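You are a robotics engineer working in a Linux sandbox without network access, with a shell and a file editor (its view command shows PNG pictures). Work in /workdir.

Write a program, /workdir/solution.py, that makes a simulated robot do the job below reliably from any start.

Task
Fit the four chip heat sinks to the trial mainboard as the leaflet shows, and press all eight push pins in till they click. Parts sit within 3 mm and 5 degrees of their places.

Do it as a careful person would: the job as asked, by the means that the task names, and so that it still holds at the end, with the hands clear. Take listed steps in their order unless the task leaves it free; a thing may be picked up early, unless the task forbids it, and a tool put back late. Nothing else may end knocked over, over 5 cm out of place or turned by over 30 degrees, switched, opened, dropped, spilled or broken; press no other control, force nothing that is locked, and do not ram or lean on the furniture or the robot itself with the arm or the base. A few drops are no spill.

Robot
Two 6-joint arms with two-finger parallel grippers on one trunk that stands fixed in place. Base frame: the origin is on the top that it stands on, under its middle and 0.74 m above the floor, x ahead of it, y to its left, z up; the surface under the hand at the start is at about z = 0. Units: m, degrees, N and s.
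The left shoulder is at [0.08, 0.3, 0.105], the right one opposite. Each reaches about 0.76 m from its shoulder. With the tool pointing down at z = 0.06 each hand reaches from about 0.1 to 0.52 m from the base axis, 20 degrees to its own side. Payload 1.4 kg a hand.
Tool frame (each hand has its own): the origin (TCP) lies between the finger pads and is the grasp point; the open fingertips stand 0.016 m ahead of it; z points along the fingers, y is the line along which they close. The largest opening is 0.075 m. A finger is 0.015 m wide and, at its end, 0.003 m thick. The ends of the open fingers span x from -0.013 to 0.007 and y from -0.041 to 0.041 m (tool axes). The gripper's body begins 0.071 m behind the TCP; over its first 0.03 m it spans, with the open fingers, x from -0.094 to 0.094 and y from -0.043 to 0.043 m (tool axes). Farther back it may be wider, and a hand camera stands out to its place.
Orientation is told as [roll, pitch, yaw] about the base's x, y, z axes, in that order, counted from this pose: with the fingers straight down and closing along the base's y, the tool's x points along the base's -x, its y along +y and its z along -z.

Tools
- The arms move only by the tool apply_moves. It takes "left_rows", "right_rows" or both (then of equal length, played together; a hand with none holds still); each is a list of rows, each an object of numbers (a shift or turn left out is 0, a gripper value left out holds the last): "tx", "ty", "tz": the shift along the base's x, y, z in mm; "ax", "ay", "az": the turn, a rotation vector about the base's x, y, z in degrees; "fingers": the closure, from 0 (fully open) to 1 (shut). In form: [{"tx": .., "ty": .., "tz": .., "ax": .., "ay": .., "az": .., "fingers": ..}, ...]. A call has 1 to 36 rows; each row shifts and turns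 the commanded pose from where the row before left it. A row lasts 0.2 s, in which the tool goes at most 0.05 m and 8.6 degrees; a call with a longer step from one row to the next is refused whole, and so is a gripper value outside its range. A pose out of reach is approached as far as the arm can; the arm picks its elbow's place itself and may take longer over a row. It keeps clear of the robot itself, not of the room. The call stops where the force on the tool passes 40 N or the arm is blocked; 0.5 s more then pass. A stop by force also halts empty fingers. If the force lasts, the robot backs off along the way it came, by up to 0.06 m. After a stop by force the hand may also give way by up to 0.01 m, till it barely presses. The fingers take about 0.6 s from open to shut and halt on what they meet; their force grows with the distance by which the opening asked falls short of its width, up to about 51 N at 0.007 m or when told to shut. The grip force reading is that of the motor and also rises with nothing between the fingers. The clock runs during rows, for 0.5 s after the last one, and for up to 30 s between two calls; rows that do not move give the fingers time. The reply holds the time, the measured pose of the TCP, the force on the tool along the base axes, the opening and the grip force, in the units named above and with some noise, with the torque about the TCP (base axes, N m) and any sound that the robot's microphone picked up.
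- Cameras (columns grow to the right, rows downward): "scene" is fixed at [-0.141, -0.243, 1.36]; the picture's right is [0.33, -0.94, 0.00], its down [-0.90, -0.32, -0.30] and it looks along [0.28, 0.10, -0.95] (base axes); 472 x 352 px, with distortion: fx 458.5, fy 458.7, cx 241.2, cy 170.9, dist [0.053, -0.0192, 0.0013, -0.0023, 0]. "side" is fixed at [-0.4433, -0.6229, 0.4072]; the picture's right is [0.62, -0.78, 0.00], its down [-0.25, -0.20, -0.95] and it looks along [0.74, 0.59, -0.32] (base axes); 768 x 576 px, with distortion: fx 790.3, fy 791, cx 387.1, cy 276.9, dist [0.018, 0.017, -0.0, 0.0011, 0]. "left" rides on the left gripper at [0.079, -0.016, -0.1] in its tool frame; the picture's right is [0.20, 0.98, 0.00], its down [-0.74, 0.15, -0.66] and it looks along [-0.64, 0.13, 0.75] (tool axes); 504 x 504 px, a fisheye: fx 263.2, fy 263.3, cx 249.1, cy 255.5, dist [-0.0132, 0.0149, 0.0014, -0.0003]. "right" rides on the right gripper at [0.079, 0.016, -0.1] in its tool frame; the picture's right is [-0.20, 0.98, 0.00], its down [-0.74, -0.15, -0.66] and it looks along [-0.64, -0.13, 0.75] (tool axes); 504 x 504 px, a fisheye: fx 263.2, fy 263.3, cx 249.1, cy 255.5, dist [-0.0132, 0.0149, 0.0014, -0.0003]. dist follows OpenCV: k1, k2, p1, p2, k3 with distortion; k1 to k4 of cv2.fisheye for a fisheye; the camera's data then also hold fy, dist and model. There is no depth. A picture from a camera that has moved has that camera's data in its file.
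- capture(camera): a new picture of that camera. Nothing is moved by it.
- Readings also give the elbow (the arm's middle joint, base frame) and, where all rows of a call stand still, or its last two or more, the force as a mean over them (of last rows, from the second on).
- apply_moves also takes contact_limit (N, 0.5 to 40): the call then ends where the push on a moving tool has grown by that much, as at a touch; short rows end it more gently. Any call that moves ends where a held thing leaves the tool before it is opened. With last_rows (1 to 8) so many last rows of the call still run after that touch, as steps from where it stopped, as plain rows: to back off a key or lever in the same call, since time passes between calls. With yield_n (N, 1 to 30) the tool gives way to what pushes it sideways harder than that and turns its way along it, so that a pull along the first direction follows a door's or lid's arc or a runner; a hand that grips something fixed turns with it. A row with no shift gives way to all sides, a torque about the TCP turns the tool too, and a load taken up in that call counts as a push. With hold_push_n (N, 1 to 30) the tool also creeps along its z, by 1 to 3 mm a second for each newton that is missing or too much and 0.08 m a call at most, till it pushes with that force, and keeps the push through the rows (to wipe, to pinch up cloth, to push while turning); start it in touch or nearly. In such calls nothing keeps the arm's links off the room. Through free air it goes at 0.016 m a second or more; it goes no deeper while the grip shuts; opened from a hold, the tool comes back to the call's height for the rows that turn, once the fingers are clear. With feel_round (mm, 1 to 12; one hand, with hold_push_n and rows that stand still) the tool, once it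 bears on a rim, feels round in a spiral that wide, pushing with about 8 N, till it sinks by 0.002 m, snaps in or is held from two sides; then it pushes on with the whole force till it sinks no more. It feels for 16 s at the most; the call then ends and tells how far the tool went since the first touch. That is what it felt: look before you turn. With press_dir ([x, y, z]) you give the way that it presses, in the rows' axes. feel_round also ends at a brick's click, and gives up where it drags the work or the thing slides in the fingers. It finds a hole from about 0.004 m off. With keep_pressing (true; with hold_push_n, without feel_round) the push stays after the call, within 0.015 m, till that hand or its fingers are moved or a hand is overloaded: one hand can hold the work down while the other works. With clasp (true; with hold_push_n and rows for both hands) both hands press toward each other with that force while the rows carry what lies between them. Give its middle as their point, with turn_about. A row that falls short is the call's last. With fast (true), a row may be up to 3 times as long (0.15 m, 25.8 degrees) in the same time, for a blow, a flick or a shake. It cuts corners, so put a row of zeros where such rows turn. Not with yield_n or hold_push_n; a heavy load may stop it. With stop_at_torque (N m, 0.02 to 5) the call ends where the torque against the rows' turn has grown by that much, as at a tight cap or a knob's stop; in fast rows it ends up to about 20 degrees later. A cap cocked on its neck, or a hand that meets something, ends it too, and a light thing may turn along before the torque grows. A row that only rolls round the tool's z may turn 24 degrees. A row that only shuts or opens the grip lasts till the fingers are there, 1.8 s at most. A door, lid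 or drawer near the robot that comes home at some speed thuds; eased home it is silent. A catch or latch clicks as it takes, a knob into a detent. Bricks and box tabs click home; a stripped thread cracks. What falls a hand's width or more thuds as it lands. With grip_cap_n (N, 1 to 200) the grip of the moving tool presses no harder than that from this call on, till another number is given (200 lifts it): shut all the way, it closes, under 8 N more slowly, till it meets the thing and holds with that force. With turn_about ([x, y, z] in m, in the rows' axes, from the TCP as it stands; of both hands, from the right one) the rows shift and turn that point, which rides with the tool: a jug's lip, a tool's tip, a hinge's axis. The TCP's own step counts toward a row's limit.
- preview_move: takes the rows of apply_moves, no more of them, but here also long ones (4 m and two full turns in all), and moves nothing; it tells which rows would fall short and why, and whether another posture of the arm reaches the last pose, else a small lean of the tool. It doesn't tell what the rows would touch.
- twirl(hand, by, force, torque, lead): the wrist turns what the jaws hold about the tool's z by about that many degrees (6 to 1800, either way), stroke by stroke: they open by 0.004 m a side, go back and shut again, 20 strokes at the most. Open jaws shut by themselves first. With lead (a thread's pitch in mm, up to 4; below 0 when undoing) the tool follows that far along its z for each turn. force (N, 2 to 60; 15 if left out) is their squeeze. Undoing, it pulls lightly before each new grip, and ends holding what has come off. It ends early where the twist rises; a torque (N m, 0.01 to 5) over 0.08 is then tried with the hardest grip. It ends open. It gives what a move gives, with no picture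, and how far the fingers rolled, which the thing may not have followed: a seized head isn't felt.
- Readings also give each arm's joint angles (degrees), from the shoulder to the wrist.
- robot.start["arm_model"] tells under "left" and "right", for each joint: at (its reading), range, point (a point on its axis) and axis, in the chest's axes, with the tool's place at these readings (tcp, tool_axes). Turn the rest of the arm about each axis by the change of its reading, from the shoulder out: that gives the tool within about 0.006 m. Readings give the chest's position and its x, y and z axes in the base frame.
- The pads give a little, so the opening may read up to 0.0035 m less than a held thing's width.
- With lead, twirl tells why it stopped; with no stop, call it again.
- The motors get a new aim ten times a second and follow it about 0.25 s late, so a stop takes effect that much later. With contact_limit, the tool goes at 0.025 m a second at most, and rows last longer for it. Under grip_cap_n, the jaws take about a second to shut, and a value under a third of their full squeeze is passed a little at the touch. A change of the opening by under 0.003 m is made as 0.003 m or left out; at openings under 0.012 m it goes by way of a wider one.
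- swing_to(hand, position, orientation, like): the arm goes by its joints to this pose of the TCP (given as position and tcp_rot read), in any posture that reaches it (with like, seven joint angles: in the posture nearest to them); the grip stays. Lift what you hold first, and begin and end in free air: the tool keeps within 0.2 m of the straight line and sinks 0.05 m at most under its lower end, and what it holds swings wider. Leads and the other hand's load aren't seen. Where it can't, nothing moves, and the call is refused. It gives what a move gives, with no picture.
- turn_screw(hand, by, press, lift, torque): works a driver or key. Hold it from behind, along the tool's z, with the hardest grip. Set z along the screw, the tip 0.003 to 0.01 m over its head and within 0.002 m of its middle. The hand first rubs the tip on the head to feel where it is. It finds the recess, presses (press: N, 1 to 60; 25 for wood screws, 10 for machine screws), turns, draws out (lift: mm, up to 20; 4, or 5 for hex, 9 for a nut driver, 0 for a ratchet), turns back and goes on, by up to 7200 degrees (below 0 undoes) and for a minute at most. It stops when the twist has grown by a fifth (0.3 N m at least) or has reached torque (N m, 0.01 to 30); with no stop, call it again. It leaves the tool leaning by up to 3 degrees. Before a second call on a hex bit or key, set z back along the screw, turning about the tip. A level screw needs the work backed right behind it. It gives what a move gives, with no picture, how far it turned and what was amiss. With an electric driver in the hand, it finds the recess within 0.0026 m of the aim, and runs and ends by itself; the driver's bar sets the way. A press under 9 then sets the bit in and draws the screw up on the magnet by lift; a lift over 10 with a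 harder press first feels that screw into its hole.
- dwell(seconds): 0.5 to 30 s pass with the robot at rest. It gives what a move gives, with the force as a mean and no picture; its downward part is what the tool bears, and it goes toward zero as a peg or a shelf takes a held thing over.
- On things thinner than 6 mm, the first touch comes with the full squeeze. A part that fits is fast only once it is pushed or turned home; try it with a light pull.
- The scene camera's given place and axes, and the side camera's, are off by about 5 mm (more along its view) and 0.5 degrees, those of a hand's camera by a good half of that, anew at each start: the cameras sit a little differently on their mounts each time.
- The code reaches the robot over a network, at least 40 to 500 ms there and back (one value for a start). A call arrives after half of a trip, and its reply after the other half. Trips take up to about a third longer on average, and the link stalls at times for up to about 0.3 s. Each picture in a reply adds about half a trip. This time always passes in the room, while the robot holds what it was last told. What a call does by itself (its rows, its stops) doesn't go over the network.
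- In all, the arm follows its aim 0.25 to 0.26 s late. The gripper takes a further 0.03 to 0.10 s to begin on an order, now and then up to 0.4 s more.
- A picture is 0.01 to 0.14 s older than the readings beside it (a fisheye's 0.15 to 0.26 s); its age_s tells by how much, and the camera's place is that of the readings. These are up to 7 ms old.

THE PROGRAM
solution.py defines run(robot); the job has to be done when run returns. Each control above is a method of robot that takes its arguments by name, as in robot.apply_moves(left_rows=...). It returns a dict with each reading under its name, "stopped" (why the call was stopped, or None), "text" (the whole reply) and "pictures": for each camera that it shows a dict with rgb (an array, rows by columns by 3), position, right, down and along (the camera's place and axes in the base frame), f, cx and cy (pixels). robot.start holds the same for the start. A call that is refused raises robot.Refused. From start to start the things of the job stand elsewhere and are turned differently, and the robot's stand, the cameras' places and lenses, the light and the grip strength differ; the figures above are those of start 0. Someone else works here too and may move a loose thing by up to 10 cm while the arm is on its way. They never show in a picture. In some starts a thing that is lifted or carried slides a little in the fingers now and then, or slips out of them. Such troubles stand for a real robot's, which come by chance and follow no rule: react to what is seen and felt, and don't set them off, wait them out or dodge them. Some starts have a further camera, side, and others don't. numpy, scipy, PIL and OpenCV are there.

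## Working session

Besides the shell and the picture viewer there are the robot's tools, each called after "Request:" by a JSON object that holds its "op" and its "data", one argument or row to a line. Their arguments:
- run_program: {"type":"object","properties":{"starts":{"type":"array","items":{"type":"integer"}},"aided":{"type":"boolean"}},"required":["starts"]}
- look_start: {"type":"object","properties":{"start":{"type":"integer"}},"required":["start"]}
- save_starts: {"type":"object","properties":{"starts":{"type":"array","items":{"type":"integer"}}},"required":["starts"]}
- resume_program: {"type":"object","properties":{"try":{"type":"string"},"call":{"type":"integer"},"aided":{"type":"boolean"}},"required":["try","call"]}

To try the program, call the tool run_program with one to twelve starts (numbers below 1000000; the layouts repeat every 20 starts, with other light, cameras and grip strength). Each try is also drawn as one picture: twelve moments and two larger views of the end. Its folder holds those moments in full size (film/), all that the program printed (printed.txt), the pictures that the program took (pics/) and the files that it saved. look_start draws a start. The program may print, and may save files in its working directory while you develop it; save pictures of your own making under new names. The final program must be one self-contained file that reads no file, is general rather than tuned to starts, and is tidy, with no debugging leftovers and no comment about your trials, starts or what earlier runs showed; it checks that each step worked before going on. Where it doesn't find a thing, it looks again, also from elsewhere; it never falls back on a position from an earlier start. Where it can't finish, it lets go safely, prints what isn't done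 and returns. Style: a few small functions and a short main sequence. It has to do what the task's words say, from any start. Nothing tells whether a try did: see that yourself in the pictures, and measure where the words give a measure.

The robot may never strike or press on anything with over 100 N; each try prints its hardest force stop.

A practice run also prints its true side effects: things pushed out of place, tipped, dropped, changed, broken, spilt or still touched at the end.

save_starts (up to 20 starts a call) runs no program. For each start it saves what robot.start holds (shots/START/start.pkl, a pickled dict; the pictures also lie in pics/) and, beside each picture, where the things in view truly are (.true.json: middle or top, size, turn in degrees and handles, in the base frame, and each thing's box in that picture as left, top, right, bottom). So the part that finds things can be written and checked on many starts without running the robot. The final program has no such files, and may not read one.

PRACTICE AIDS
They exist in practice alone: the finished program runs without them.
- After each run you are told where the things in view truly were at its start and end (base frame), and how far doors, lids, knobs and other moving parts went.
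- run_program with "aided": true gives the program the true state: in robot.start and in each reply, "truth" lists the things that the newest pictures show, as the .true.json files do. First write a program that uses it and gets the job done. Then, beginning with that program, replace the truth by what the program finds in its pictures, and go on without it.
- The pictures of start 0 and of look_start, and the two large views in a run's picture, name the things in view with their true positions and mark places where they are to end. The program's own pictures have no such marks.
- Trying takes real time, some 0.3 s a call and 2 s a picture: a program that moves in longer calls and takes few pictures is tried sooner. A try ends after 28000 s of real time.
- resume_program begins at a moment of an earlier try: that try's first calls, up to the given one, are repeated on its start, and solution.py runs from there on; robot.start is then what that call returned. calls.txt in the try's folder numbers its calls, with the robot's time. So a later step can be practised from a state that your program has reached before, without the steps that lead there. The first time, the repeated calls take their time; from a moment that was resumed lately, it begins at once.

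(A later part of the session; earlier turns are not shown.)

Request:
{"op": "run_program", "data": {
  "starts": [100,101,102,103,104,105]
}}

```text
start 100: the program ran to its end; ended at 1519 s after 811 calls; force stops 0; side effects: none; picture: runs/080_start100/film.png
truly, at the start (base frame, m): chip heat sink middle [0.396, 0.153, 0.013], turned 8.0 degrees; chip heat sink middle [0.203, 0.183, 0.009], turned -162.0 degrees; chip heat sink middle [0.372, 0.257, 0.012], turned -73.0 degrees; chip heat sink middle [0.184, 0.016, 0.008], turned 129.0 degrees; push pin middle [0.3, -0.411, 0.004], turned 80.0 degrees; push pin middle [0.268, -0.121, 0.011], turned -170.0 degrees; push pin middle [0.173, -0.417, 0.004], turned 114.0 degrees; push pin middle [0.219, -0.079, 0.004], turned -164.0 degrees; push pin middle [0.452, -0.029, 0.011], turned -84.0 degrees; push pin middle [0.479, -0.202, 0.004], turned -40.0 degrees; push pin middle [0.272, -0.221, 0.004], turned -63.0 degrees; push pin middle [0.157, -0.091, 0.004], turned -47.0 degrees; carton middle [0.48, 0.475, 0.045], turned 0.0 degrees; carton middle [0.48, -0.555, 0.045], turned 0.0 degrees; trial mainboard leaflet middle [0.607, 0.068, 0.133], turned -95.0 degrees; carton middle [0.48, 0.705, 0.045], turned 0.0 degrees
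truly, at the end (base frame, m): chip heat sink middle [0.4, 0.008, 0.026], turned -90.0 degrees; chip heat sink middle [0.402, -0.11, 0.022], turned -90.0 degrees; chip heat sink middle [0.318, 0.014, 0.025], turned -90.0 degrees; chip heat sink middle [0.32, -0.104, 0.021], turned 90.0 degrees; push pin middle [0.32, -0.062, 0.021], turned 30.0 degrees; push pin middle [0.409, -0.03, 0.021], turned -105.0 degrees; push pin middle [0.32, -0.017, 0.021], turned -85.0 degrees; push pin middle [0.391, 0.046, 0.021], turned 76.0 degrees; push pin middle [0.316, 0.045, 0.021], turned 111.0 degrees; push pin middle [0.32, -0.146, 0.022], turned 61.0 degrees; push pin middle [0.406, -0.077, 0.021], turned 132.0 degrees; push pin middle [0.398, -0.143, 0.021], turned -113.0 degrees; carton middle [0.48, -0.555, 0.045], turned 0.0 degrees; carton middle [0.48, 0.475, 0.045], turned 0.0 degrees; carton middle [0.48, 0.705, 0.045], turned 0.0 degrees; fin pack middle [0.285, 0.925, 0.01], turned -90.0 degrees
All four sinks are seated and all eight pins have clicked.

start 101: the program ran to its end; ended at 1580 s after 732 calls; force stops 0; side effects: none; picture: runs/080_start101/film.png
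truly, at the start (base frame, m): chip heat sink middle [0.493, 0.402, 0.013], turned 66.0 degrees; chip heat sink middle [0.287, 0.311, 0.009], turned -8.0 degrees; chip heat sink middle [0.215, 0.424, 0.012], turned 17.0 degrees; chip heat sink middle [0.226, 0.054, 0.008], turned -105.0 degrees; push pin middle [0.275, -0.144, 0.004], turned 26.0 degrees; push pin middle [0.201, -0.29, 0.004], turned 23.0 degrees; push pin middle [0.281, -0.295, 0.004], turned 120.0 degrees; push pin middle [0.478, -0.213, 0.004], turned -106.0 degrees; push pin middle [0.334, -0.124, 0.004], turned -58.0 degrees; push pin middle [0.185, -0.051, 0.004], turned -146.0 degrees; push pin middle [0.156, -0.169, 0.004], turned -4.0 degrees; push pin middle [0.434, -0.106, 0.004], turned 158.0 degrees; carton middle [0.48, -0.455, 0.045], turned 0.0 degrees; trial mainboard leaflet middle [0.596, 0.077, 0.133], turned -87.0 degrees; carton middle [0.48, 0.575, 0.045], turned 0.0 degrees
truly, at the end (base frame, m): chip heat sink middle [0.4, 0.108, 0.026], turned 90.0 degrees; chip heat sink middle [0.402, -0.01, 0.022], turned -90.0 degrees; chip heat sink middle [0.318, 0.114, 0.025], turned -90.0 degrees; chip heat sink middle [0.32, -0.004, 0.021], turned -90.0 degrees; push pin middle [0.32, 0.083, 0.021], turned 150.0 degrees; push pin middle [0.398, -0.043, 0.021], turned -83.0 degrees; push pin middle [0.32, 0.038, 0.021], turned 67.0 degrees; push pin middle [0.32, -0.046, 0.021], turned -51.0 degrees; push pin middle [0.316, 0.145, 0.021], turned -166.0 degrees; push pin middle [0.409, 0.07, 0.021], turned -76.0 degrees; push pin middle [0.391, 0.146, 0.021], turned 74.0 degrees; push pin middle [0.406, 0.023, 0.021], turned -81.0 degrees; carton middle [0.48, 0.575, 0.045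], turned 0.0 degrees; carton middle [0.48, -0.455, 0.045], turned 0.0 degrees; carton middle [0.48, 0.805, 0.045], turned 0.0 degrees
All four sinks are seated and all eight pins have clicked.

start 102: the program ran to its end; ended at 1394 s after 782 calls; force stops 0; side effects: none; picture: runs/080_start102/film.png
truly, at the start (base frame, m): chip heat sink middle [0.389, 0.137, 0.013], turned 66.0 degrees; chip heat sink middle [0.271, 0.219, 0.009], turned 3.0 degrees; chip heat sink middle [0.422, 0.31, 0.012], turned 154.0 degrees; chip heat sink middle [0.206, 0.365, 0.008], turned -26.0 degrees; push pin middle [0.221, -0.058, 0.004], turned -165.0 degrees; push pin middle [0.491, -0.116, 0.004], turned -42.0 degrees; push pin middle [0.243, -0.311, 0.004], turned 78.0 degrees; push pin middle [0.174, -0.078, 0.004], turned -120.0 degrees; push pin middle [0.497, -0.222, 0.004], turned -24.0 degrees; push pin middle [0.473, -0.308, 0.004], turned -35.0 degrees; push pin middle [0.425, -0.235, 0.004], turned 14.0 degrees; push pin middle [0.296, -0.337, 0.004], turned 58.0 degrees; carton middle [0.48, 0.475, 0.045], turned 0.0 degrees; carton middle [0.48, -0.555, 0.045], turned 0.0 degrees; trial mainboard leaflet middle [0.627, -0.054, 0.133], turned -88.0 degrees; carton middle [0.48, 0.705, 0.045], turned 0.0 degrees
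truly, at the end (base frame, m): chip heat sink middle [0.4, 0.008, 0.026], turned 90.0 degrees; chip heat sink middle [0.402, -0.11, 0.022], turned -90.0 degrees; chip heat sink middle [0.318, 0.014, 0.025], turned 90.0 degrees; chip heat sink middle [0.32, -0.104, 0.021], turned -90.0 degrees; push pin middle [0.391, 0.046, 0.021], turned 105.0 degrees; push pin middle [0.32, -0.062, 0.021], turned 97.0 degrees; push pin middle [0.406, -0.077, 0.021], turned -143.0 degrees; push pin middle [0.316, 0.045, 0.021], turned -173.0 degrees; push pin middle [0.32, -0.017, 0.021], turned -74.0 degrees; push pin middle [0.398, -0.143, 0.021], turned 75.0 degrees; push pin middle [0.409, -0.03, 0.021], turned -75.0 degrees; push pin middle [0.32, -0.146, 0.021], turned -45.0 degrees; carton middle [0.48, 0.475, 0.045], turned 0.0 degrees; carton middle [0.48, 0.705, 0.045], turned 0.0 degrees; carton middle [0.48, -0.555, 0.045], turned 0.0 degrees
All four sinks are seated and all eight pins have clicked.

start 103: the program ran to its end; ended at 1640 s after 910 calls; force stops 0; side effects: none; picture: runs/080_start103/film.png
truly, at the start (base frame, m): chip heat sink middle [0.152, -0.056, 0.013], turned 92.0 degrees; chip heat sink middle [0.329, 0.072, 0.009], turned 19.0 degrees; chip heat sink middle [0.31, 0.209, 0.012], turned -163.0 degrees; chip heat sink middle [0.172, 0.107, 0.008], turned 49.0 degrees; push pin middle [0.145, -0.315, 0.004], turned -17.0 degrees; push pin middle [0.341, -0.267, 0.004], turned 100.0 degrees; push pin middle [0.439, -0.276, 0.004], turned 4.0 degrees; push pin middle [0.343, -0.11, 0.015], turned -36.0 degrees; push pin middle [0.359, -0.325, 0.004], turned -175.0 degrees; push pin middle [0.132, -0.198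, 0.004], turned -152.0 degrees; push pin middle [0.165, -0.409, 0.004], turned -67.0 degrees; push pin middle [0.16, -0.242, 0.004], turned -105.0 degrees; carton middle [0.43, 0.425, 0.045], turned 0.0 degrees; trial mainboard leaflet middle [0.576, -0.072, 0.133], turned -92.0 degrees; carton middle [0.43, -0.605, 0.045], turned 0.0 degrees; carton middle [0.43, 0.655, 0.045], turned 0.0 degrees
truly, at the end (base frame, m): chip heat sink middle [0.35, -0.042, 0.026], turned 90.0 degrees; chip heat sink middle [0.352, -0.16, 0.022], turned 90.0 degrees; chip heat sink middle [0.268, -0.036, 0.025], turned -90.0 degrees; chip heat sink middle [0.27, -0.154, 0.021], turned 90.0 degrees; push pin middle [0.27, -0.112, 0.021], turned 36.0 degrees; push pin middle [0.266, -0.005, 0.021], turned 172.0 degrees; push pin middle [0.341, -0.004, 0.021], turned 158.0 degrees; push pin middle [0.27, -0.067, 0.021], turned 113.0 degrees; push pin middle [0.359, -0.08, 0.021], turned -135.0 degrees; push pin middle [0.348, -0.193, 0.021], turned -97.0 degrees; push pin middle [0.356, -0.127, 0.021], turned 98.0 degrees; push pin middle [0.27, -0.196, 0.022], turned -83.0 degrees; carton middle [0.43, -0.605, 0.045], turned 0.0 degrees; carton middle [0.43, 0.425, 0.045], turned 0.0 degrees
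All four sinks are seated and all eight pins have clicked.

start 104: the program ran to its end; ended at 1406 s after 846 calls; force stops 0; side effects: none; picture: runs/080_start104/film.png
truly, at the start (base frame, m): chip heat sink middle [0.288, 0.386, 0.013], turned 11.0 degrees; chip heat sink middle [0.459, 0.434, 0.009], turned 40.0 degrees; chip heat sink middle [0.121, 0.43, 0.012], turned 137.0 degrees; chip heat sink middle [0.145, 0.236, 0.008], turned -101.0 degrees; push pin middle [0.299, -0.193, 0.005], turned -110.0 degrees; push pin middle [0.359, -0.085, 0.004], turned -16.0 degrees; push pin middle [0.118, -0.095, 0.004], turned -105.0 degrees; push pin middle [0.292, 0.012, 0.01], turned -97.0 degrees; push pin middle [0.432, 0.038, 0.004], turned -136.0 degrees; push pin middle [0.129, 0.103, 0.004], turned -31.0 degrees; push pin middle [0.099, 0.019, 0.004], turned -144.0 degrees; push pin middle [0.145, 0.033, 0.004], turned 53.0 degrees; carton middle [0.43, -0.355, 0.045], turned 0.0 degrees; trial mainboard leaflet middle [0.563, 0.06, 0.133], turned -91.0 degrees; carton middle [0.43, 0.675, 0.045], turned 0.0 degrees; carton middle [0.557, -0.45, 0.51], turned -90.0 degrees
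truly, at the end (base frame, m): chip heat sink middle [0.35, 0.208, 0.026], turned -90.0 degrees; chip heat sink middle [0.352, 0.09, 0.022], turned -90.0 degrees; chip heat sink middle [0.268, 0.214, 0.025], turned 90.0 degrees; chip heat sink middle [0.27, 0.096, 0.021], turned -90.0 degrees; push pin middle [0.27, 0.138, 0.021], turned 45.0 degrees; push pin middle [0.27, 0.183, 0.021], turned -76.0 degrees; push pin middle [0.348, 0.057, 0.021], turned -105.0 degrees; push pin middle [0.341, 0.246, 0.021], turned 106.0 degrees; push pin middle [0.27, 0.054, 0.021], turned 30.0 degrees; push pin middle [0.359, 0.17, 0.021], turned -120.0 degrees; push pin middle [0.356, 0.123, 0.021], turned 45.0 degrees; push pin middle [0.266, 0.245, 0.021], turned 135.0 degrees; carton middle [0.43, 0.675, 0.045], turned 0.0 degrees; carton middle [0.43, -0.355, 0.045], turned 0.0 degrees
All four sinks are seated and all eight pins have clicked.

start 105: the program ran to its end; ended at 1794 s after 952 calls; force stops 0; side effects: none; picture: runs/080_start105/film.png
truly, at the start (base frame, m): chip heat sink middle [0.463, 0.314, 0.013], turned -93.0 degrees; chip heat sink middle [0.143, 0.298, 0.009], turned -86.0 degrees; chip heat sink middle [0.171, 0.19, 0.012], turned 5.0 degrees; chip heat sink middle [0.336, 0.291, 0.008], turned 175.0 degrees; push pin middle [0.192, 0.072, 0.004], turned -168.0 degrees; push pin middle [0.257, -0.114, 0.004], turned -158.0 degrees; push pin middle [0.491, -0.099, 0.004], turned -17.0 degrees; push pin middle [0.431, -0.159, 0.004], turned -86.0 degrees; push pin middle [0.46, 0.185, 0.011], turned 92.0 degrees; push pin middle [0.269, -0.178, 0.004], turned -64.0 degrees; push pin middle [0.138, -0.109,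 0.004], turned 6.0 degrees; push pin middle [0.482, 0.012, 0.004], turned 98.0 degrees; carton middle [0.48, -0.405, 0.045], turned 0.0 degrees; trial mainboard leaflet middle [0.625, 0.194, 0.133], turned -91.0 degrees; carton middle [0.48, 0.625, 0.045], turned 0.0 degrees
truly, at the end (base frame, m): chip heat sink middle [0.4, 0.158, 0.026], turned 90.0 degrees; chip heat sink middle [0.402, 0.04, 0.022], turned -90.0 degrees; chip heat sink middle [0.318, 0.164, 0.025], turned -90.0 degrees; chip heat sink middle [0.32, 0.046, 0.021], turned 90.0 degrees; push pin middle [0.391, 0.196, 0.021], turned -135.0 degrees; push pin middle [0.32, 0.133, 0.021], turned 175.0 degrees; push pin middle [0.32, 0.004, 0.021], turned -152.0 degrees; push pin middle [0.316, 0.195, 0.021], turned 73.0 degrees; push pin middle [0.406, 0.073, 0.021], turned 179.0 degrees; push pin middle [0.398, 0.007, 0.021], turned -71.0 degrees; push pin middle [0.409, 0.12, 0.021], turned 142.0 degrees; push pin middle [0.32, 0.088, 0.021], turned -45.0 degrees; carton middle [0.48, 0.625, 0.045], turned 0.0 degrees; carton middle [0.48, -0.405, 0.045], turned 0.0 degrees
Trouble: the pin part is no longer where it was
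All four sinks are seated and all eight pins have clicked.
```

View /workdir/runs/080_start100/film.png

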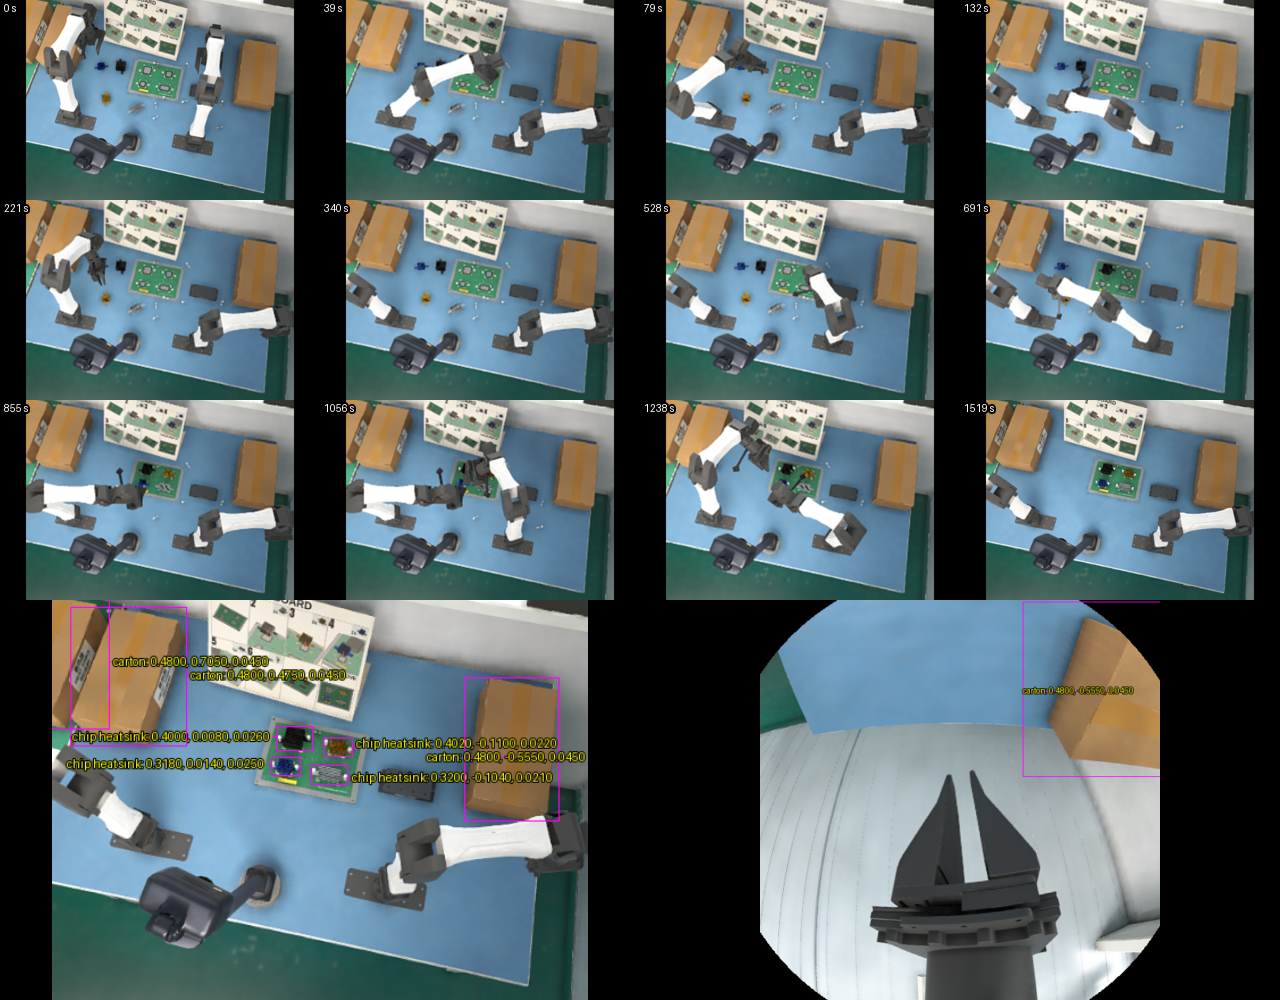

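```bash
cd /workdir; ls runs/080_start100 runs/080_start100/film; cat runs/080_start105/printed.txt
```

```text
runs/080_start100:
calls.txt
film
film.png
pics
printed.txt
solution.py

runs/080_start100/film:
00_0s.png
01_39s.png
02_79s.png
03_132s.png
04_221s.png
05_340s.png
06_528s.png
07_691s.png
08_855s.png
09_1056s.png
10_1238s.png
11_1519s.png
Trouble: the pin part is no longer where it was
All four sinks are seated and all eight pins have clicked.
```

Request:
{"op": "run_program", "data": {
  "starts": [106,107,108,109,110,111]
}}

```text
start 106: the program ran to its end; ended at 1679 s after 902 calls; force stops 0; side effects: none; picture: runs/081_start106/film.png
truly, at the start (base frame, m): chip heat sink middle [0.123, 0.435, 0.013], turned 131.0 degrees; chip heat sink middle [0.353, 0.571, 0.009], turned -85.0 degrees; chip heat sink middle [0.277, 0.459, 0.012], turned 117.0 degrees; chip heat sink middle [0.185, 0.226, 0.008], turned -111.0 degrees; push pin middle [0.117, -0.025, 0.004], turned 28.0 degrees; push pin middle [0.179, 0.001, 0.004], turned 158.0 degrees; push pin middle [0.563, 0.073, 0.004], turned -10.0 degrees; push pin middle [0.244, 0.176, 0.004], turned -23.0 degrees; push pin middle [0.439, -0.09, 0.004], turned 158.0 degrees; push pin middle [0.357, 0.075, 0.005], turned 41.0 degrees; push pin middle [0.252, 0.04, 0.004], turned 26.0 degrees; push pin middle [0.381, 0.013, 0.004], turned 80.0 degrees; carton middle [0.48, -0.255, 0.045], turned 0.0 degrees; trial mainboard leaflet middle [0.587, 0.364, 0.133], turned -80.0 degrees
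truly, at the end (base frame, m): chip heat sink middle [0.4, 0.308, 0.026], turned 90.0 degrees; chip heat sink middle [0.402, 0.19, 0.022], turned -90.0 degrees; chip heat sink middle [0.318, 0.314, 0.025], turned -90.0 degrees; chip heat sink middle [0.32, 0.196, 0.021], turned -90.0 degrees; push pin middle [0.316, 0.345, 0.021], turned -106.0 degrees; push pin middle [0.409, 0.27, 0.021], turned -106.0 degrees; push pin middle [0.406, 0.223, 0.021], turned 45.0 degrees; push pin middle [0.32, 0.283, 0.021], turned 134.0 degrees; push pin middle [0.398, 0.157, 0.021], turned -106.0 degrees; push pin middle [0.32, 0.154, 0.021], turned 173.0 degrees; push pin middle [0.391, 0.346, 0.021], turned -173.0 degrees; push pin middle [0.32, 0.238, 0.021], turned 105.0 degrees; carton middle [0.48, 0.775, 0.045], turned 0.0 degrees
Trouble: the pin part cannot be taken where it lies
Trouble: the right hand does not hold the pin part
All four sinks are seated and all eight pins have clicked.

start 107: the program ran to its end; ended at 1167 s after 571 calls; force stops 0; side effects: none; picture: runs/081_start107/film.png
truly, at the start (base frame, m): chip heat sink middle [0.372, 0.296, 0.013], turned 70.0 degrees; chip heat sink middle [0.273, 0.45, 0.009], turned 172.0 degrees; chip heat sink middle [0.17, 0.261, 0.012], turned 58.0 degrees; chip heat sink middle [0.292, 0.318, 0.008], turned 79.0 degrees; push pin middle [0.403, 0.094, 0.011], turned 161.0 degrees; push pin middle [0.171, 0.152, 0.004], turned 125.0 degrees; push pin middle [0.149, -0.248, 0.004], turned -107.0 degrees; push pin middle [0.324, -0.044, 0.007], turned -114.0 degrees; push pin middle [0.361, -0.285, 0.004], turned -43.0 degrees; push pin middle [0.147, -0.076, 0.004], turned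 -88.0 degrees; push pin middle [0.387, -0.143, 0.004], turned -127.0 degrees; push pin middle [0.114, -0.146, 0.004], turned -133.0 degrees; carton middle [0.43, -0.405, 0.045], turned 0.0 degrees; trial mainboard leaflet middle [0.55, 0.062, 0.133], turned -87.0 degrees; carton middle [0.43, 0.625, 0.045], turned 0.0 degrees
truly, at the end (base frame, m): chip heat sink middle [0.35, 0.158, 0.026], turned 90.0 degrees; chip heat sink middle [0.352, 0.04, 0.022], turned 90.0 degrees; chip heat sink middle [0.163, 0.207, 0.012], turned 58.0 degrees; chip heat sink middle [0.292, 0.318, 0.008], turned 79.0 degrees; push pin middle [0.151, 0.072, 0.004], turned -43.0 degrees; push pin middle [0.171, 0.152, 0.004], turned 125.0 degrees; push pin middle [0.149, -0.248, 0.004], turned -107.0 degrees; push pin middle [0.22, -0.111, 0.004], turned 73.0 degrees; push pin middle [0.361, -0.285, 0.004], turned -43.0 degrees; push pin middle [0.147, -0.076, 0.004], turned -88.0 degrees; push pin middle [0.387, -0.143, 0.004], turned -127.0 degrees; push pin middle [0.114, -0.146, 0.004], turned -133.0 degrees; carton middle [0.43, 0.625, 0.045], turned 0.0 degrees; carton middle [0.43, -0.405, 0.045], turned 0.0 degrees; carton middle [0.43, 0.855, 0.045], turned 0.0 degrees
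Trouble: the left arm finds no free way
Trouble: the blue part is no longer where it was
Trouble: the blue part is no longer where it was
Trouble: the blue part is no longer where it was
Trouble: the blue part is no longer where it was
Trouble: the blue part is no longer where it was
Trouble: the blue part is no longer where it was
Trouble: the blue part is no longer where it was
Trouble: the blue part is no longer where it was
Not fitted: the blue sink, the silver sink, 8 of the pins

start 108: the program ran to its end; ended at 1619 s after 847 calls; force stops 0; side effects: none; picture: runs/081_start108/film.png
truly, at the start (base frame, m): chip heat sink middle [0.165, 0.216, 0.013], turned 109.0 degrees; chip heat sink middle [0.481, 0.31, 0.009], turned -52.0 degrees; chip heat sink middle [0.397, 0.141, 0.012], turned -156.0 degrees; chip heat sink middle [0.343, 0.242, 0.008], turned -135.0 degrees; push pin middle [0.372, 0.044, 0.015], turned 147.0 degrees; push pin middle [0.474, -0.251, 0.004], turned 48.0 degrees; push pin middle [0.227, -0.219, 0.004], turned -21.0 degrees; push pin middle [0.174, -0.391, 0.004], turned 23.0 degrees; push pin middle [0.505, -0.072, 0.004], turned -19.0 degrees; push pin middle [0.198, -0.099, 0.004], turned -105.0 degrees; push pin middle [0.484, -0.205, 0.004], turned 9.0 degrees; push pin middle [0.452, -0.374, 0.004], turned -47.0 degrees; carton middle [0.48, 0.475, 0.045], turned 0.0 degrees; carton middle [0.48, -0.555, 0.045], turned 0.0 degrees; trial mainboard leaflet middle [0.631, -0.038, 0.133], turned -89.0 degrees; carton middle [0.48, 0.705, 0.045], turned 0.0 degrees
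truly, at the end (base frame, m): chip heat sink middle [0.4, 0.008, 0.026], turned 90.0 degrees; chip heat sink middle [0.402, -0.11, 0.022], turned -90.0 degrees; chip heat sink middle [0.318, 0.014, 0.025], turned -90.0 degrees; chip heat sink middle [0.32, -0.104, 0.021], turned 90.0 degrees; push pin middle [0.391, 0.046, 0.021], turned 45.0 degrees; push pin middle [0.32, -0.062, 0.021], turned 113.0 degrees; push pin middle [0.32, -0.017, 0.021], turned -74.0 degrees; push pin middle [0.32, -0.146, 0.021], turned -128.0 degrees; push pin middle [0.398, -0.143, 0.021], turned -98.0 degrees; push pin middle [0.409, -0.03, 0.021], turned -104.0 degrees; push pin middle [0.316, 0.045, 0.021], turned 157.0 degrees; push pin middle [0.406, -0.077, 0.021], turned 73.0 degrees; carton middle [0.48, -0.555, 0.045], turned 0.0 degrees; carton middle [0.48, 0.475, 0.045], turned 0.0 degrees; carton middle [0.48, 0.705, 0.045], turned 0.0 degrees; fin pack middle [0.285, 0.925, 0.01], turned -90.0 degrees
Trouble: the fingers do not get down round the pin part
All four sinks are seated and all eight pins have clicked.

start 109: the program ran to its end; ended at 1701 s after 948 calls; force stops 0; side effects: none; picture: runs/081_start109/film.png
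truly, at the start (base frame, m): chip heat sink middle [0.439, 0.178, 0.013], turned -44.0 degrees; chip heat sink middle [0.212, 0.334, 0.009], turned 43.0 degrees; chip heat sink middle [0.565, 0.359, 0.012], turned 135.0 degrees; chip heat sink middle [0.317, 0.216, 0.008], turned 34.0 degrees; push pin middle [0.481, -0.092, 0.004], turned -17.0 degrees; push pin middle [0.183, -0.328, 0.004], turned 96.0 degrees; push pin middle [0.259, -0.142, 0.004], turned 33.0 degrees; push pin middle [0.444, -0.214, 0.004], turned 142.0 degrees; push pin middle [0.213, -0.276, 0.004], turned -97.0 degrees; push pin middle [0.256, -0.397, 0.004], turned 125.0 degrees; push pin middle [0.302, -0.158, 0.004], turned -54.0 degrees; push pin middle [0.436, -0.142, 0.007], turned -58.0 degrees; carton middle [0.48, -0.505, 0.045], turned 0.0 degrees; carton middle [0.48, 0.525, 0.045], turned 0.0 degrees; trial mainboard leaflet middle [0.62, -0.06, 0.133], turned -93.0 degrees
truly, at the end (base frame, m): chip heat sink middle [0.4, 0.058, 0.026], turned -90.0 degrees; chip heat sink middle [0.402, -0.06, 0.022], turned -90.0 degrees; chip heat sink middle [0.318, 0.064, 0.025], turned 90.0 degrees; chip heat sink middle [0.32, -0.054, 0.021], turned -90.0 degrees; push pin middle [0.316, 0.095, 0.021], turned -173.0 degrees; push pin middle [0.32, 0.033, 0.021], turned -105.0 degrees; push pin middle [0.398, -0.093, 0.021], turned -97.0 degrees; push pin middle [0.406, -0.027, 0.021], turned 179.0 degrees; push pin middle [0.409, 0.02, 0.021], turned -67.0 degrees; push pin middle [0.32, -0.096, 0.021], turned -82.0 degrees; push pin middle [0.32, -0.012, 0.021], turned -171.0 degrees; push pin middle [0.391, 0.096, 0.021], turned -166.0 degrees; carton middle [0.48, 0.525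, 0.045], turned 0.0 degrees; carton middle [0.48, -0.505, 0.045], turned 0.0 degrees; carton middle [0.48, 0.755, 0.045], turned 0.0 degrees
Trouble: the gold sink does not go down between its guides
All four sinks are seated and all eight pins have clicked.

start 110: the program ran to its end; ended at 1923 s after 844 calls; force stops 0; side effects: none; picture: runs/081_start110/film.png
truly, at the start (base frame, m): chip heat sink middle [0.529, 0.284, 0.013], turned 57.0 degrees; chip heat sink middle [0.346, 0.247, 0.009], turned -36.0 degrees; chip heat sink middle [0.167, 0.146, 0.012], turned -145.0 degrees; chip heat sink middle [0.19, 0.039, 0.008], turned -50.0 degrees; push pin middle [0.33, -0.383, 0.004], turned -61.0 degrees; push pin middle [0.255, -0.182, 0.004], turned 89.0 degrees; push pin middle [0.467, 0.011, 0.008], turned -13.0 degrees; push pin middle [0.469, -0.344, 0.004], turned -26.0 degrees; push pin middle [0.242, -0.308, 0.004], turned -104.0 degrees; push pin middle [0.283, -0.023, 0.015], turned -180.0 degrees; push pin middle [0.442, -0.219, 0.004], turned 28.0 degrees; push pin middle [0.386, -0.203, 0.004], turned 64.0 degrees; carton middle [0.48, -0.505, 0.045], turned 0.0 degrees; carton middle [0.48, 0.525, 0.045], turned 0.0 degrees; trial mainboard leaflet middle [0.615, 0.003, 0.133], turned -93.0 degrees
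truly, at the end (base frame, m): chip heat sink middle [0.4, 0.058, 0.026], turned -90.0 degrees; chip heat sink middle [0.402, -0.06, 0.022], turned -90.0 degrees; chip heat sink middle [0.318, 0.064, 0.025], turned 90.0 degrees; chip heat sink middle [0.32, -0.054, 0.021], turned -90.0 degrees; push pin middle [0.32, -0.096, 0.021], turned -105.0 degrees; push pin middle [0.406, -0.027, 0.021], turned 104.0 degrees; push pin middle [0.409, 0.02, 0.021], turned -75.0 degrees; push pin middle [0.316, 0.095, 0.021], turned -172.0 degrees; push pin middle [0.32, 0.033, 0.021], turned -60.0 degrees; push pin middle [0.391, 0.096, 0.021], turned 165.0 degrees; push pin middle [0.32, -0.012, 0.021], turned -172.0 degrees; push pin middle [0.398, -0.093, 0.021], turned -113.0 degrees; carton middle [0.48, -0.505, 0.045], turned 0.0 degrees; carton middle [0.48, 0.525, 0.045], turned 0.0 degrees; carton middle [0.48, 0.755, 0.045], turned 0.0 degrees
All four sinks are seated and all eight pins have clicked.

start 111: the program ran to its end; ended at 1429 s after 825 calls; force stops 0; side effects: none; picture: runs/081_start111/film.png
truly, at the start (base frame, m): chip heat sink middle [0.439, 0.273, 0.013], turned 158.0 degrees; chip heat sink middle [0.101, 0.129, 0.009], turned -74.0 degrees; chip heat sink middle [0.396, 0.391, 0.012], turned 131.0 degrees; chip heat sink middle [0.336, 0.256, 0.008], turned -86.0 degrees; push pin middle [0.175, -0.207, 0.004], turned -10.0 degrees; push pin middle [0.261, -0.275, 0.004], turned 80.0 degrees; push pin middle [0.269, -0.143, 0.004], turned -122.0 degrees; push pin middle [0.432, -0.327, 0.004], turned -126.0 degrees; push pin middle [0.172, -0.148, 0.004], turned 125.0 degrees; push pin middle [0.172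, -0.071, 0.004], turned -63.0 degrees; push pin middle [0.482, -0.034, 0.004], turned -153.0 degrees; push pin middle [0.216, -0.308, 0.004], turned -102.0 degrees; carton middle [0.48, -0.455, 0.045], turned 0.0 degrees; carton middle [0.48, 0.575, 0.045], turned 0.0 degrees; trial mainboard leaflet middle [0.628, 0.06, 0.133], turned -89.0 degrees
truly, at the end (base frame, m): chip heat sink middle [0.4, 0.108, 0.026], turned 90.0 degrees; chip heat sink middle [0.402, -0.01, 0.022], turned -90.0 degrees; chip heat sink middle [0.318, 0.114, 0.025], turned 90.0 degrees; chip heat sink middle [0.32, -0.004, 0.021], turned 90.0 degrees; push pin middle [0.316, 0.145, 0.021], turned -163.0 degrees; push pin middle [0.406, 0.023, 0.021], turned 172.0 degrees; push pin middle [0.32, 0.083, 0.021], turned -128.0 degrees; push pin middle [0.32, 0.038, 0.021], turned 67.0 degrees; push pin middle [0.409, 0.07, 0.021], turned 172.0 degrees; push pin middle [0.391, 0.146, 0.021], turned 75.0 degrees; push pin middle [0.32, -0.046, 0.021], turned -75.0 degrees; push pin middle [0.398, -0.043, 0.021], turned -172.0 degrees; carton middle [0.48, 0.575, 0.045], turned 0.0 degrees; carton middle [0.48, -0.455, 0.045], turned 0.0 degrees; carton middle [0.48, 0.805, 0.045], turned 0.0 degrees
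All four sinks are seated and all eight pins have clicked.
```

```bash
cd /workdir; ls runs/081_start107/pics | wc -l; ls runs/081_start107/pics | tail -150 | grep png | tr '\n' ' '; echo; head -c 600 runs/081_start107/calls.txt; echo; ls dev | tr '\n' ' '; cat dev/sol_whole.py
```

```text
232
194_left.png 198_left.png 203_left.png 210_right.png 214_right.png 218_right.png 223_right.png 227_right.png 231_right.png 235_right.png 240_right.png 244_right.png 248_right.png 255_left.png 259_left.png 262_left.png 265_left.png 268_left.png 271_left.png 275_left.png 278_left.png 281_left.png 284_left.png 289_left.png 295_right.png 298_right.png 302_right.png 305_right.png 308_right.png 311_right.png 314_right.png 317_right.png 325_right.png 329_right.png 333_right.png 340_left.png 344_left.png 348_left.png 357_right.png 386_left.png 411_left.png 421_left.png 423_left.png 429_left.png 431_left.png 440_left.png 446_left.png 453_left.png 455_left.png 465_left.png 475_left.png 483_left.png 486_left.png 489_left.png 498_right.png 507_left.png 510_left.png 513_left.png 521_right.png 530_left.png 533_left.png 541_right.png 550_left.png 553_left.png 561_right.png 569_left.png 573_left.png 581_right.png 589_left.png 592_left.png 601_right.png 609_left.png 612_left.png 615_left.png 624_right.png 
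1 2.9 s apply_moves
2 3.7 s swing_to
3 6.5 s apply_moves
4 7.3 s swing_to
5 7.4 s capture
6 10.4 s apply_moves
7 11.2 s swing_to
8 14.1 s apply_moves
9 14.8 s swing_to
10 14.9 s capture
11 16.8 s apply_moves
12 20.5 s apply_moves
13 21.3 s swing_to
14 21.3 s capture
15 23.0 s apply_moves
16 26.6 s apply_moves
17 27.4 s swing_to
18 27.5 s capture
19 28.9 s apply_moves
20 32.6 s apply_moves
21 33.4 s swing_to
22 33.5 s capture
23 34.9 s apply_moves
24 39.3 s apply_moves
25 40.1 s swing_to
26 40.2 s capture
27 41.6 s apply_moves
28 44.5 s apply_moves
29 45.3 s swing_to
30 45.4 s capture
31 46.8 s
S.pkl __pycache__ ba1.py ba2.py ba3.py ba4.py cl.py cl.sh core0.py cs.sh dropexp.py exp.py final.py final_v1.py final_v2.py fing.py kin.py lib.py pinset.py plot.py presslog.py probe.npy resume_trouble.py rig.py seatexp.py sh2.py show.py sol_whole.py src_before_tidy stage1.py sub.py t1.py t10.py t11.py t12.py t13.py t14.py t15.py t16.py t17.py t18.py t19.py t2.py t20.py t21.py t22.py t23.py t24.py t25.py t26.py t27.py t28.py t29.py t3.py t30.py t31.py t32.py t33.py t34.py t35.py t36.py t37.py t4.py t40.py t41.py t42.py t43.py t44.py t45.py t46.py t47.py t48.py t49.py t5.py t50.py t51.py t52.py t53.py t54.py t55.py t56.py t57.py t58.py t59.py t6.py t60.py t7.py t8.py t9.py tap.py unused.py vis.py which whole.py import sys; sys.path.insert(0,'/workdir/dev')
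import whole
def run(robot): whole.go(robot)
```

View /workdir/runs/081_start107/film.png

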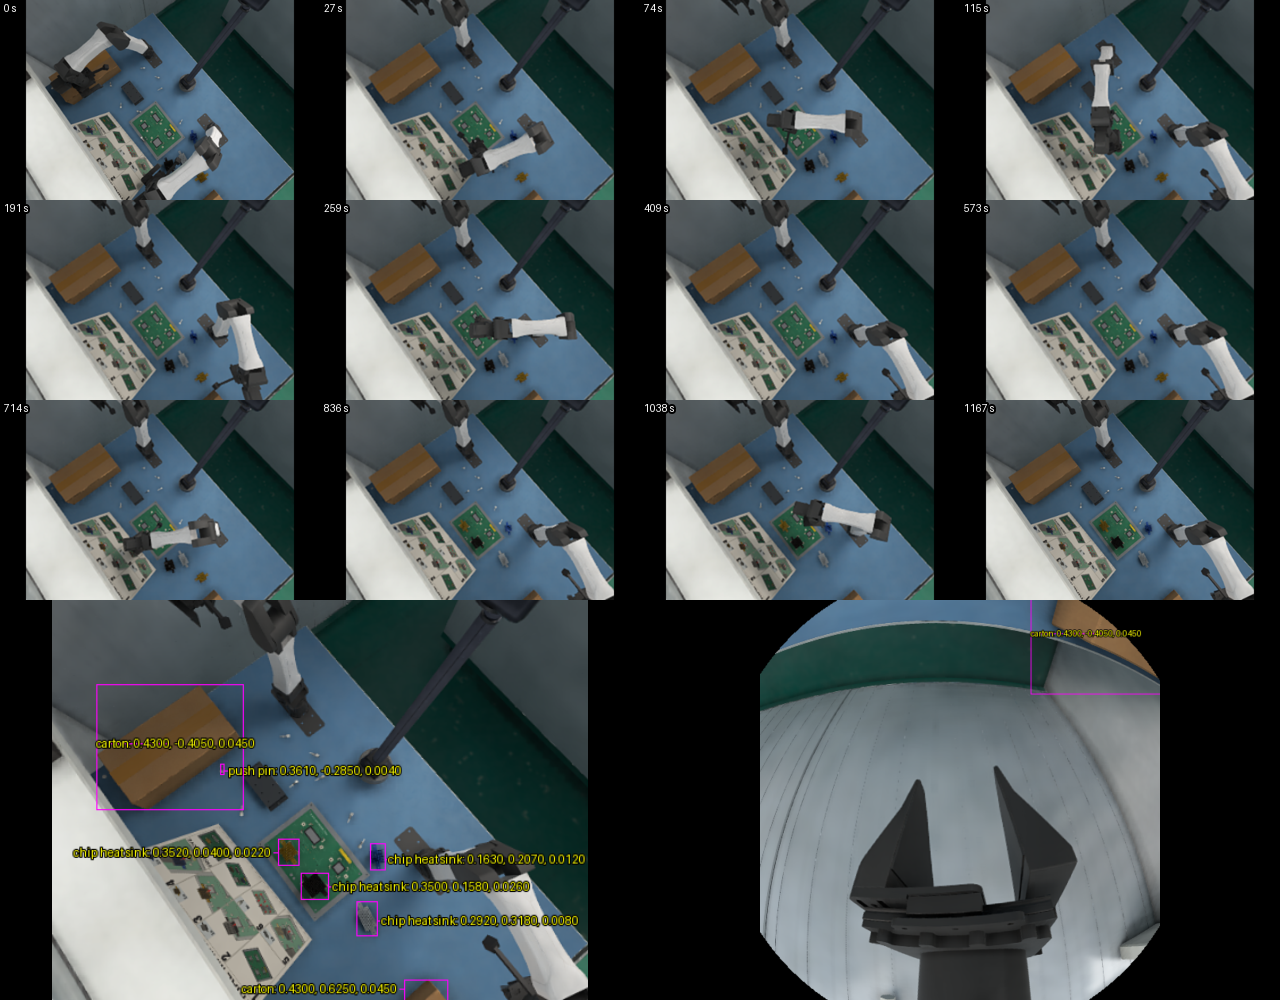

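```bash
cd /workdir; python - <<'EOF'
import cv2,numpy as np
d='runs/081_start107/pics/'
fs=['475_left','483_left','498_right','521_right','541_right','624_right']
im=[cv2.imread(d+f+'.png') for f in fs]
for i,f in zip(im,fs): cv2.putText(i,f,(5,20),0,0.6,(0,255,255),1)
cv2.imwrite('/tmp/m.png',np.vstack([np.hstack(im[:3]),np.hstack(im[3:])]))
EOF
cat runs/081_start107/pics/498_right.json; cat dev/whole.py; cat dev/tap.py
```

```text
{"position": [0.2615, 0.1388, 0.1048], "right": [-0.6366, -0.7698, 0.0465], "down": [-0.1844, 0.2104, 0.9601], "along": [-0.7488, 0.6026, -0.2758], "f": 263.2, "cx": 249.1, "cy": 255.5, "fy": 263.3, "dist": [-0.0132, 0.0149, 0.0014, -0.0003], "model": "fisheye", "age_s": 0.25}import sys; sys.path+=['/workdir/dev','/workdir']
from exp import *
import gzip, copy, traceback
def save(b,n):
    c=copy.copy(b); c.robot=None; c.sightings=[]; c.arms=[copy.copy(a) for a in b.arms]
    for a in c.arms: a.robot=None
    pickle.dump(c,gzip.open(f'ck_{n}.gz','wb',1))
def restore(f):
    b=pickle.load(gzip.open(f,'rb')); b.__dict__.setdefault('failed',[]); b.__dict__.setdefault('rack',[]); b.rack=b.rack if np.shape(b.rack)==CELLS else paint(b.rack); b.__dict__.setdefault('brown',np.zeros(CELLS,int))
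    for a in b.arms: a.__dict__.setdefault('casts',[])
    return b
def go(robot,run=None,call=0):
    robot=Tap(robot); robot.n=call
    b=restore(f'/workdir/runs/{run}/ck_{call}.gz') if run else Bench(robot)
    b.robot=robot
    for a in b.arms: a.robot=robot; a.__dict__.setdefault('aim_known',True)
    record(b,robot)
    def once(r): lib.Bench=Bench; return b
    lib.Bench=once
    for name in ('clear_board','fit_sink','fit_pin','stand_back'):
        def wrap(f=getattr(lib,name),name=name):
            def g(*a):
                save(b,robot.n); LOG('==',name,*a[1:],'call',robot.n,'cpu',round(time.process_time())); return f(*a)
            return g
        setattr(lib,name,wrap())
    lib.print=lambda *a,**k: print(*a,**k) if 'file' in k else out.append(' '.join(map(str,a)))
    out=[]
    try: lib.run(robot)
    except Exception: LOG(traceback.format_exc()); out.append(traceback.format_exc()[-150:])
    print(len(out)-1,'troubles;',out[-1])
def cks(r): return sorted(glob.glob(f'/workdir/runs/{r}/ck_*.gz'),key=lambda s:int(s.split('_')[-1][:-3]))
def first_views(r):
    """The bench after the first look round, its overviews, and its hand views (calibration + first survey)."""
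    from t1 import pic
    b=restore(cks(r)[0]); vs=[]; arms={a.hand:a for a in b.arms}
    for v in views_of('/workdir/runs/'+r):
        by=v.r['by']; a=arms[v.r['hand']]
        if 'board_views' in by or 'calibrate' in by:
            e=a.errors; a.errors=0*e; q=v.r['q']-a.bend(v.r['q']); a.errors=e
            v.place=a.chain(q+a.bend(q))[0]@a.mount
        elif by[0]!='survey' or v.r['things']: break
        v.arm.mount=a.mount; vs.append(hide_fingers(v))
    return b,[View(pic(f),[]) for f in sorted(glob.glob(f'/workdir/runs/{r}/pics/*_scene.png'))[1:3]],vs
import pickle, time, numpy as np
np.set_printoptions(precision=2,suppress=True,linewidth=170)
class Tap:
    """Wraps the robot; keeps the truth and counts calls."""
    def __init__(s,robot):
        s.robot=robot; s.start=robot.start; s.Refused=robot.Refused; s.n=0; s.truth=[]; s.log=open('tap.txt','w'); s.t0=time.time()
        s.note(robot.start)
    def note(s,r):
        t=r.get('truth')
        if t is not None:
            s.last=t['things'] if isinstance(t,dict) else t; s.truth.append((s.n,s.last))
    def __getattr__(s,name):
        def call(**k):
            r=getattr(s.robot,name)(**k); s.n+=1; s.note(r)
            extra=[l for l in r.get('text','').split('\n') if l and not any(l.startswith(a) for a in ('left_','right_','chest','clock')) and 'joints allow' not in l]
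            h='left' if 'left_rows' in k else 'right'
            print(s.n,name,{a:(len(b) if a.endswith('rows') and isinstance(b,list) else b) for a,b in k.items()},r.get('stopped'),r.get(h+'_position'),r.get(h+'_force'),r.get(h+'_finger_gap'),r.get(h+'_grasp_force'),extra if name!='capture' else '',file=s.log,flush=True)
            return r
        return call
def dump(name,bench,**more):
    for k in more.values():
        if isinstance(k,list):
            for v in k:
                if hasattr(v,'open'): v.open=np.packbits(v.open,axis=1)
    keep=[bench.robot]+[a.robot for a in bench.arms]
    bench.robot=None
    for a in bench.arms: a.robot=None
    vs=[v for k in more.values() if isinstance(k,list) for v in k if hasattr(v,'rgb')]; rg=[v.rgb for v in vs]
    for v in vs: v.rgb=None
    for v,_,_ in bench.sightings: v.rgb=v.rgb
    pickle.dump(dict(bench=bench,**more),open(name,'wb'))
    for v,r in zip(vs,rg): v.rgb=r; v.open=np.unpackbits(v.open,axis=1,count=r.shape[1])
    bench.robot=keep[0]
    for a in bench.arms: a.robot=keep[0]
def load(name):
    import cv2
    d=pickle.load(open(name,'rb'))
    for k in d.values():
        if isinstance(k,list):
            for v in k:
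                if hasattr(v,'rgb'): v.rgb=cv2.GaussianBlur(v.lens['rgb'].astype(np.float32),(0,0),0.6); v.open=np.unpackbits(v.open,axis=1,count=v.rgb.shape[1])
    return d
```

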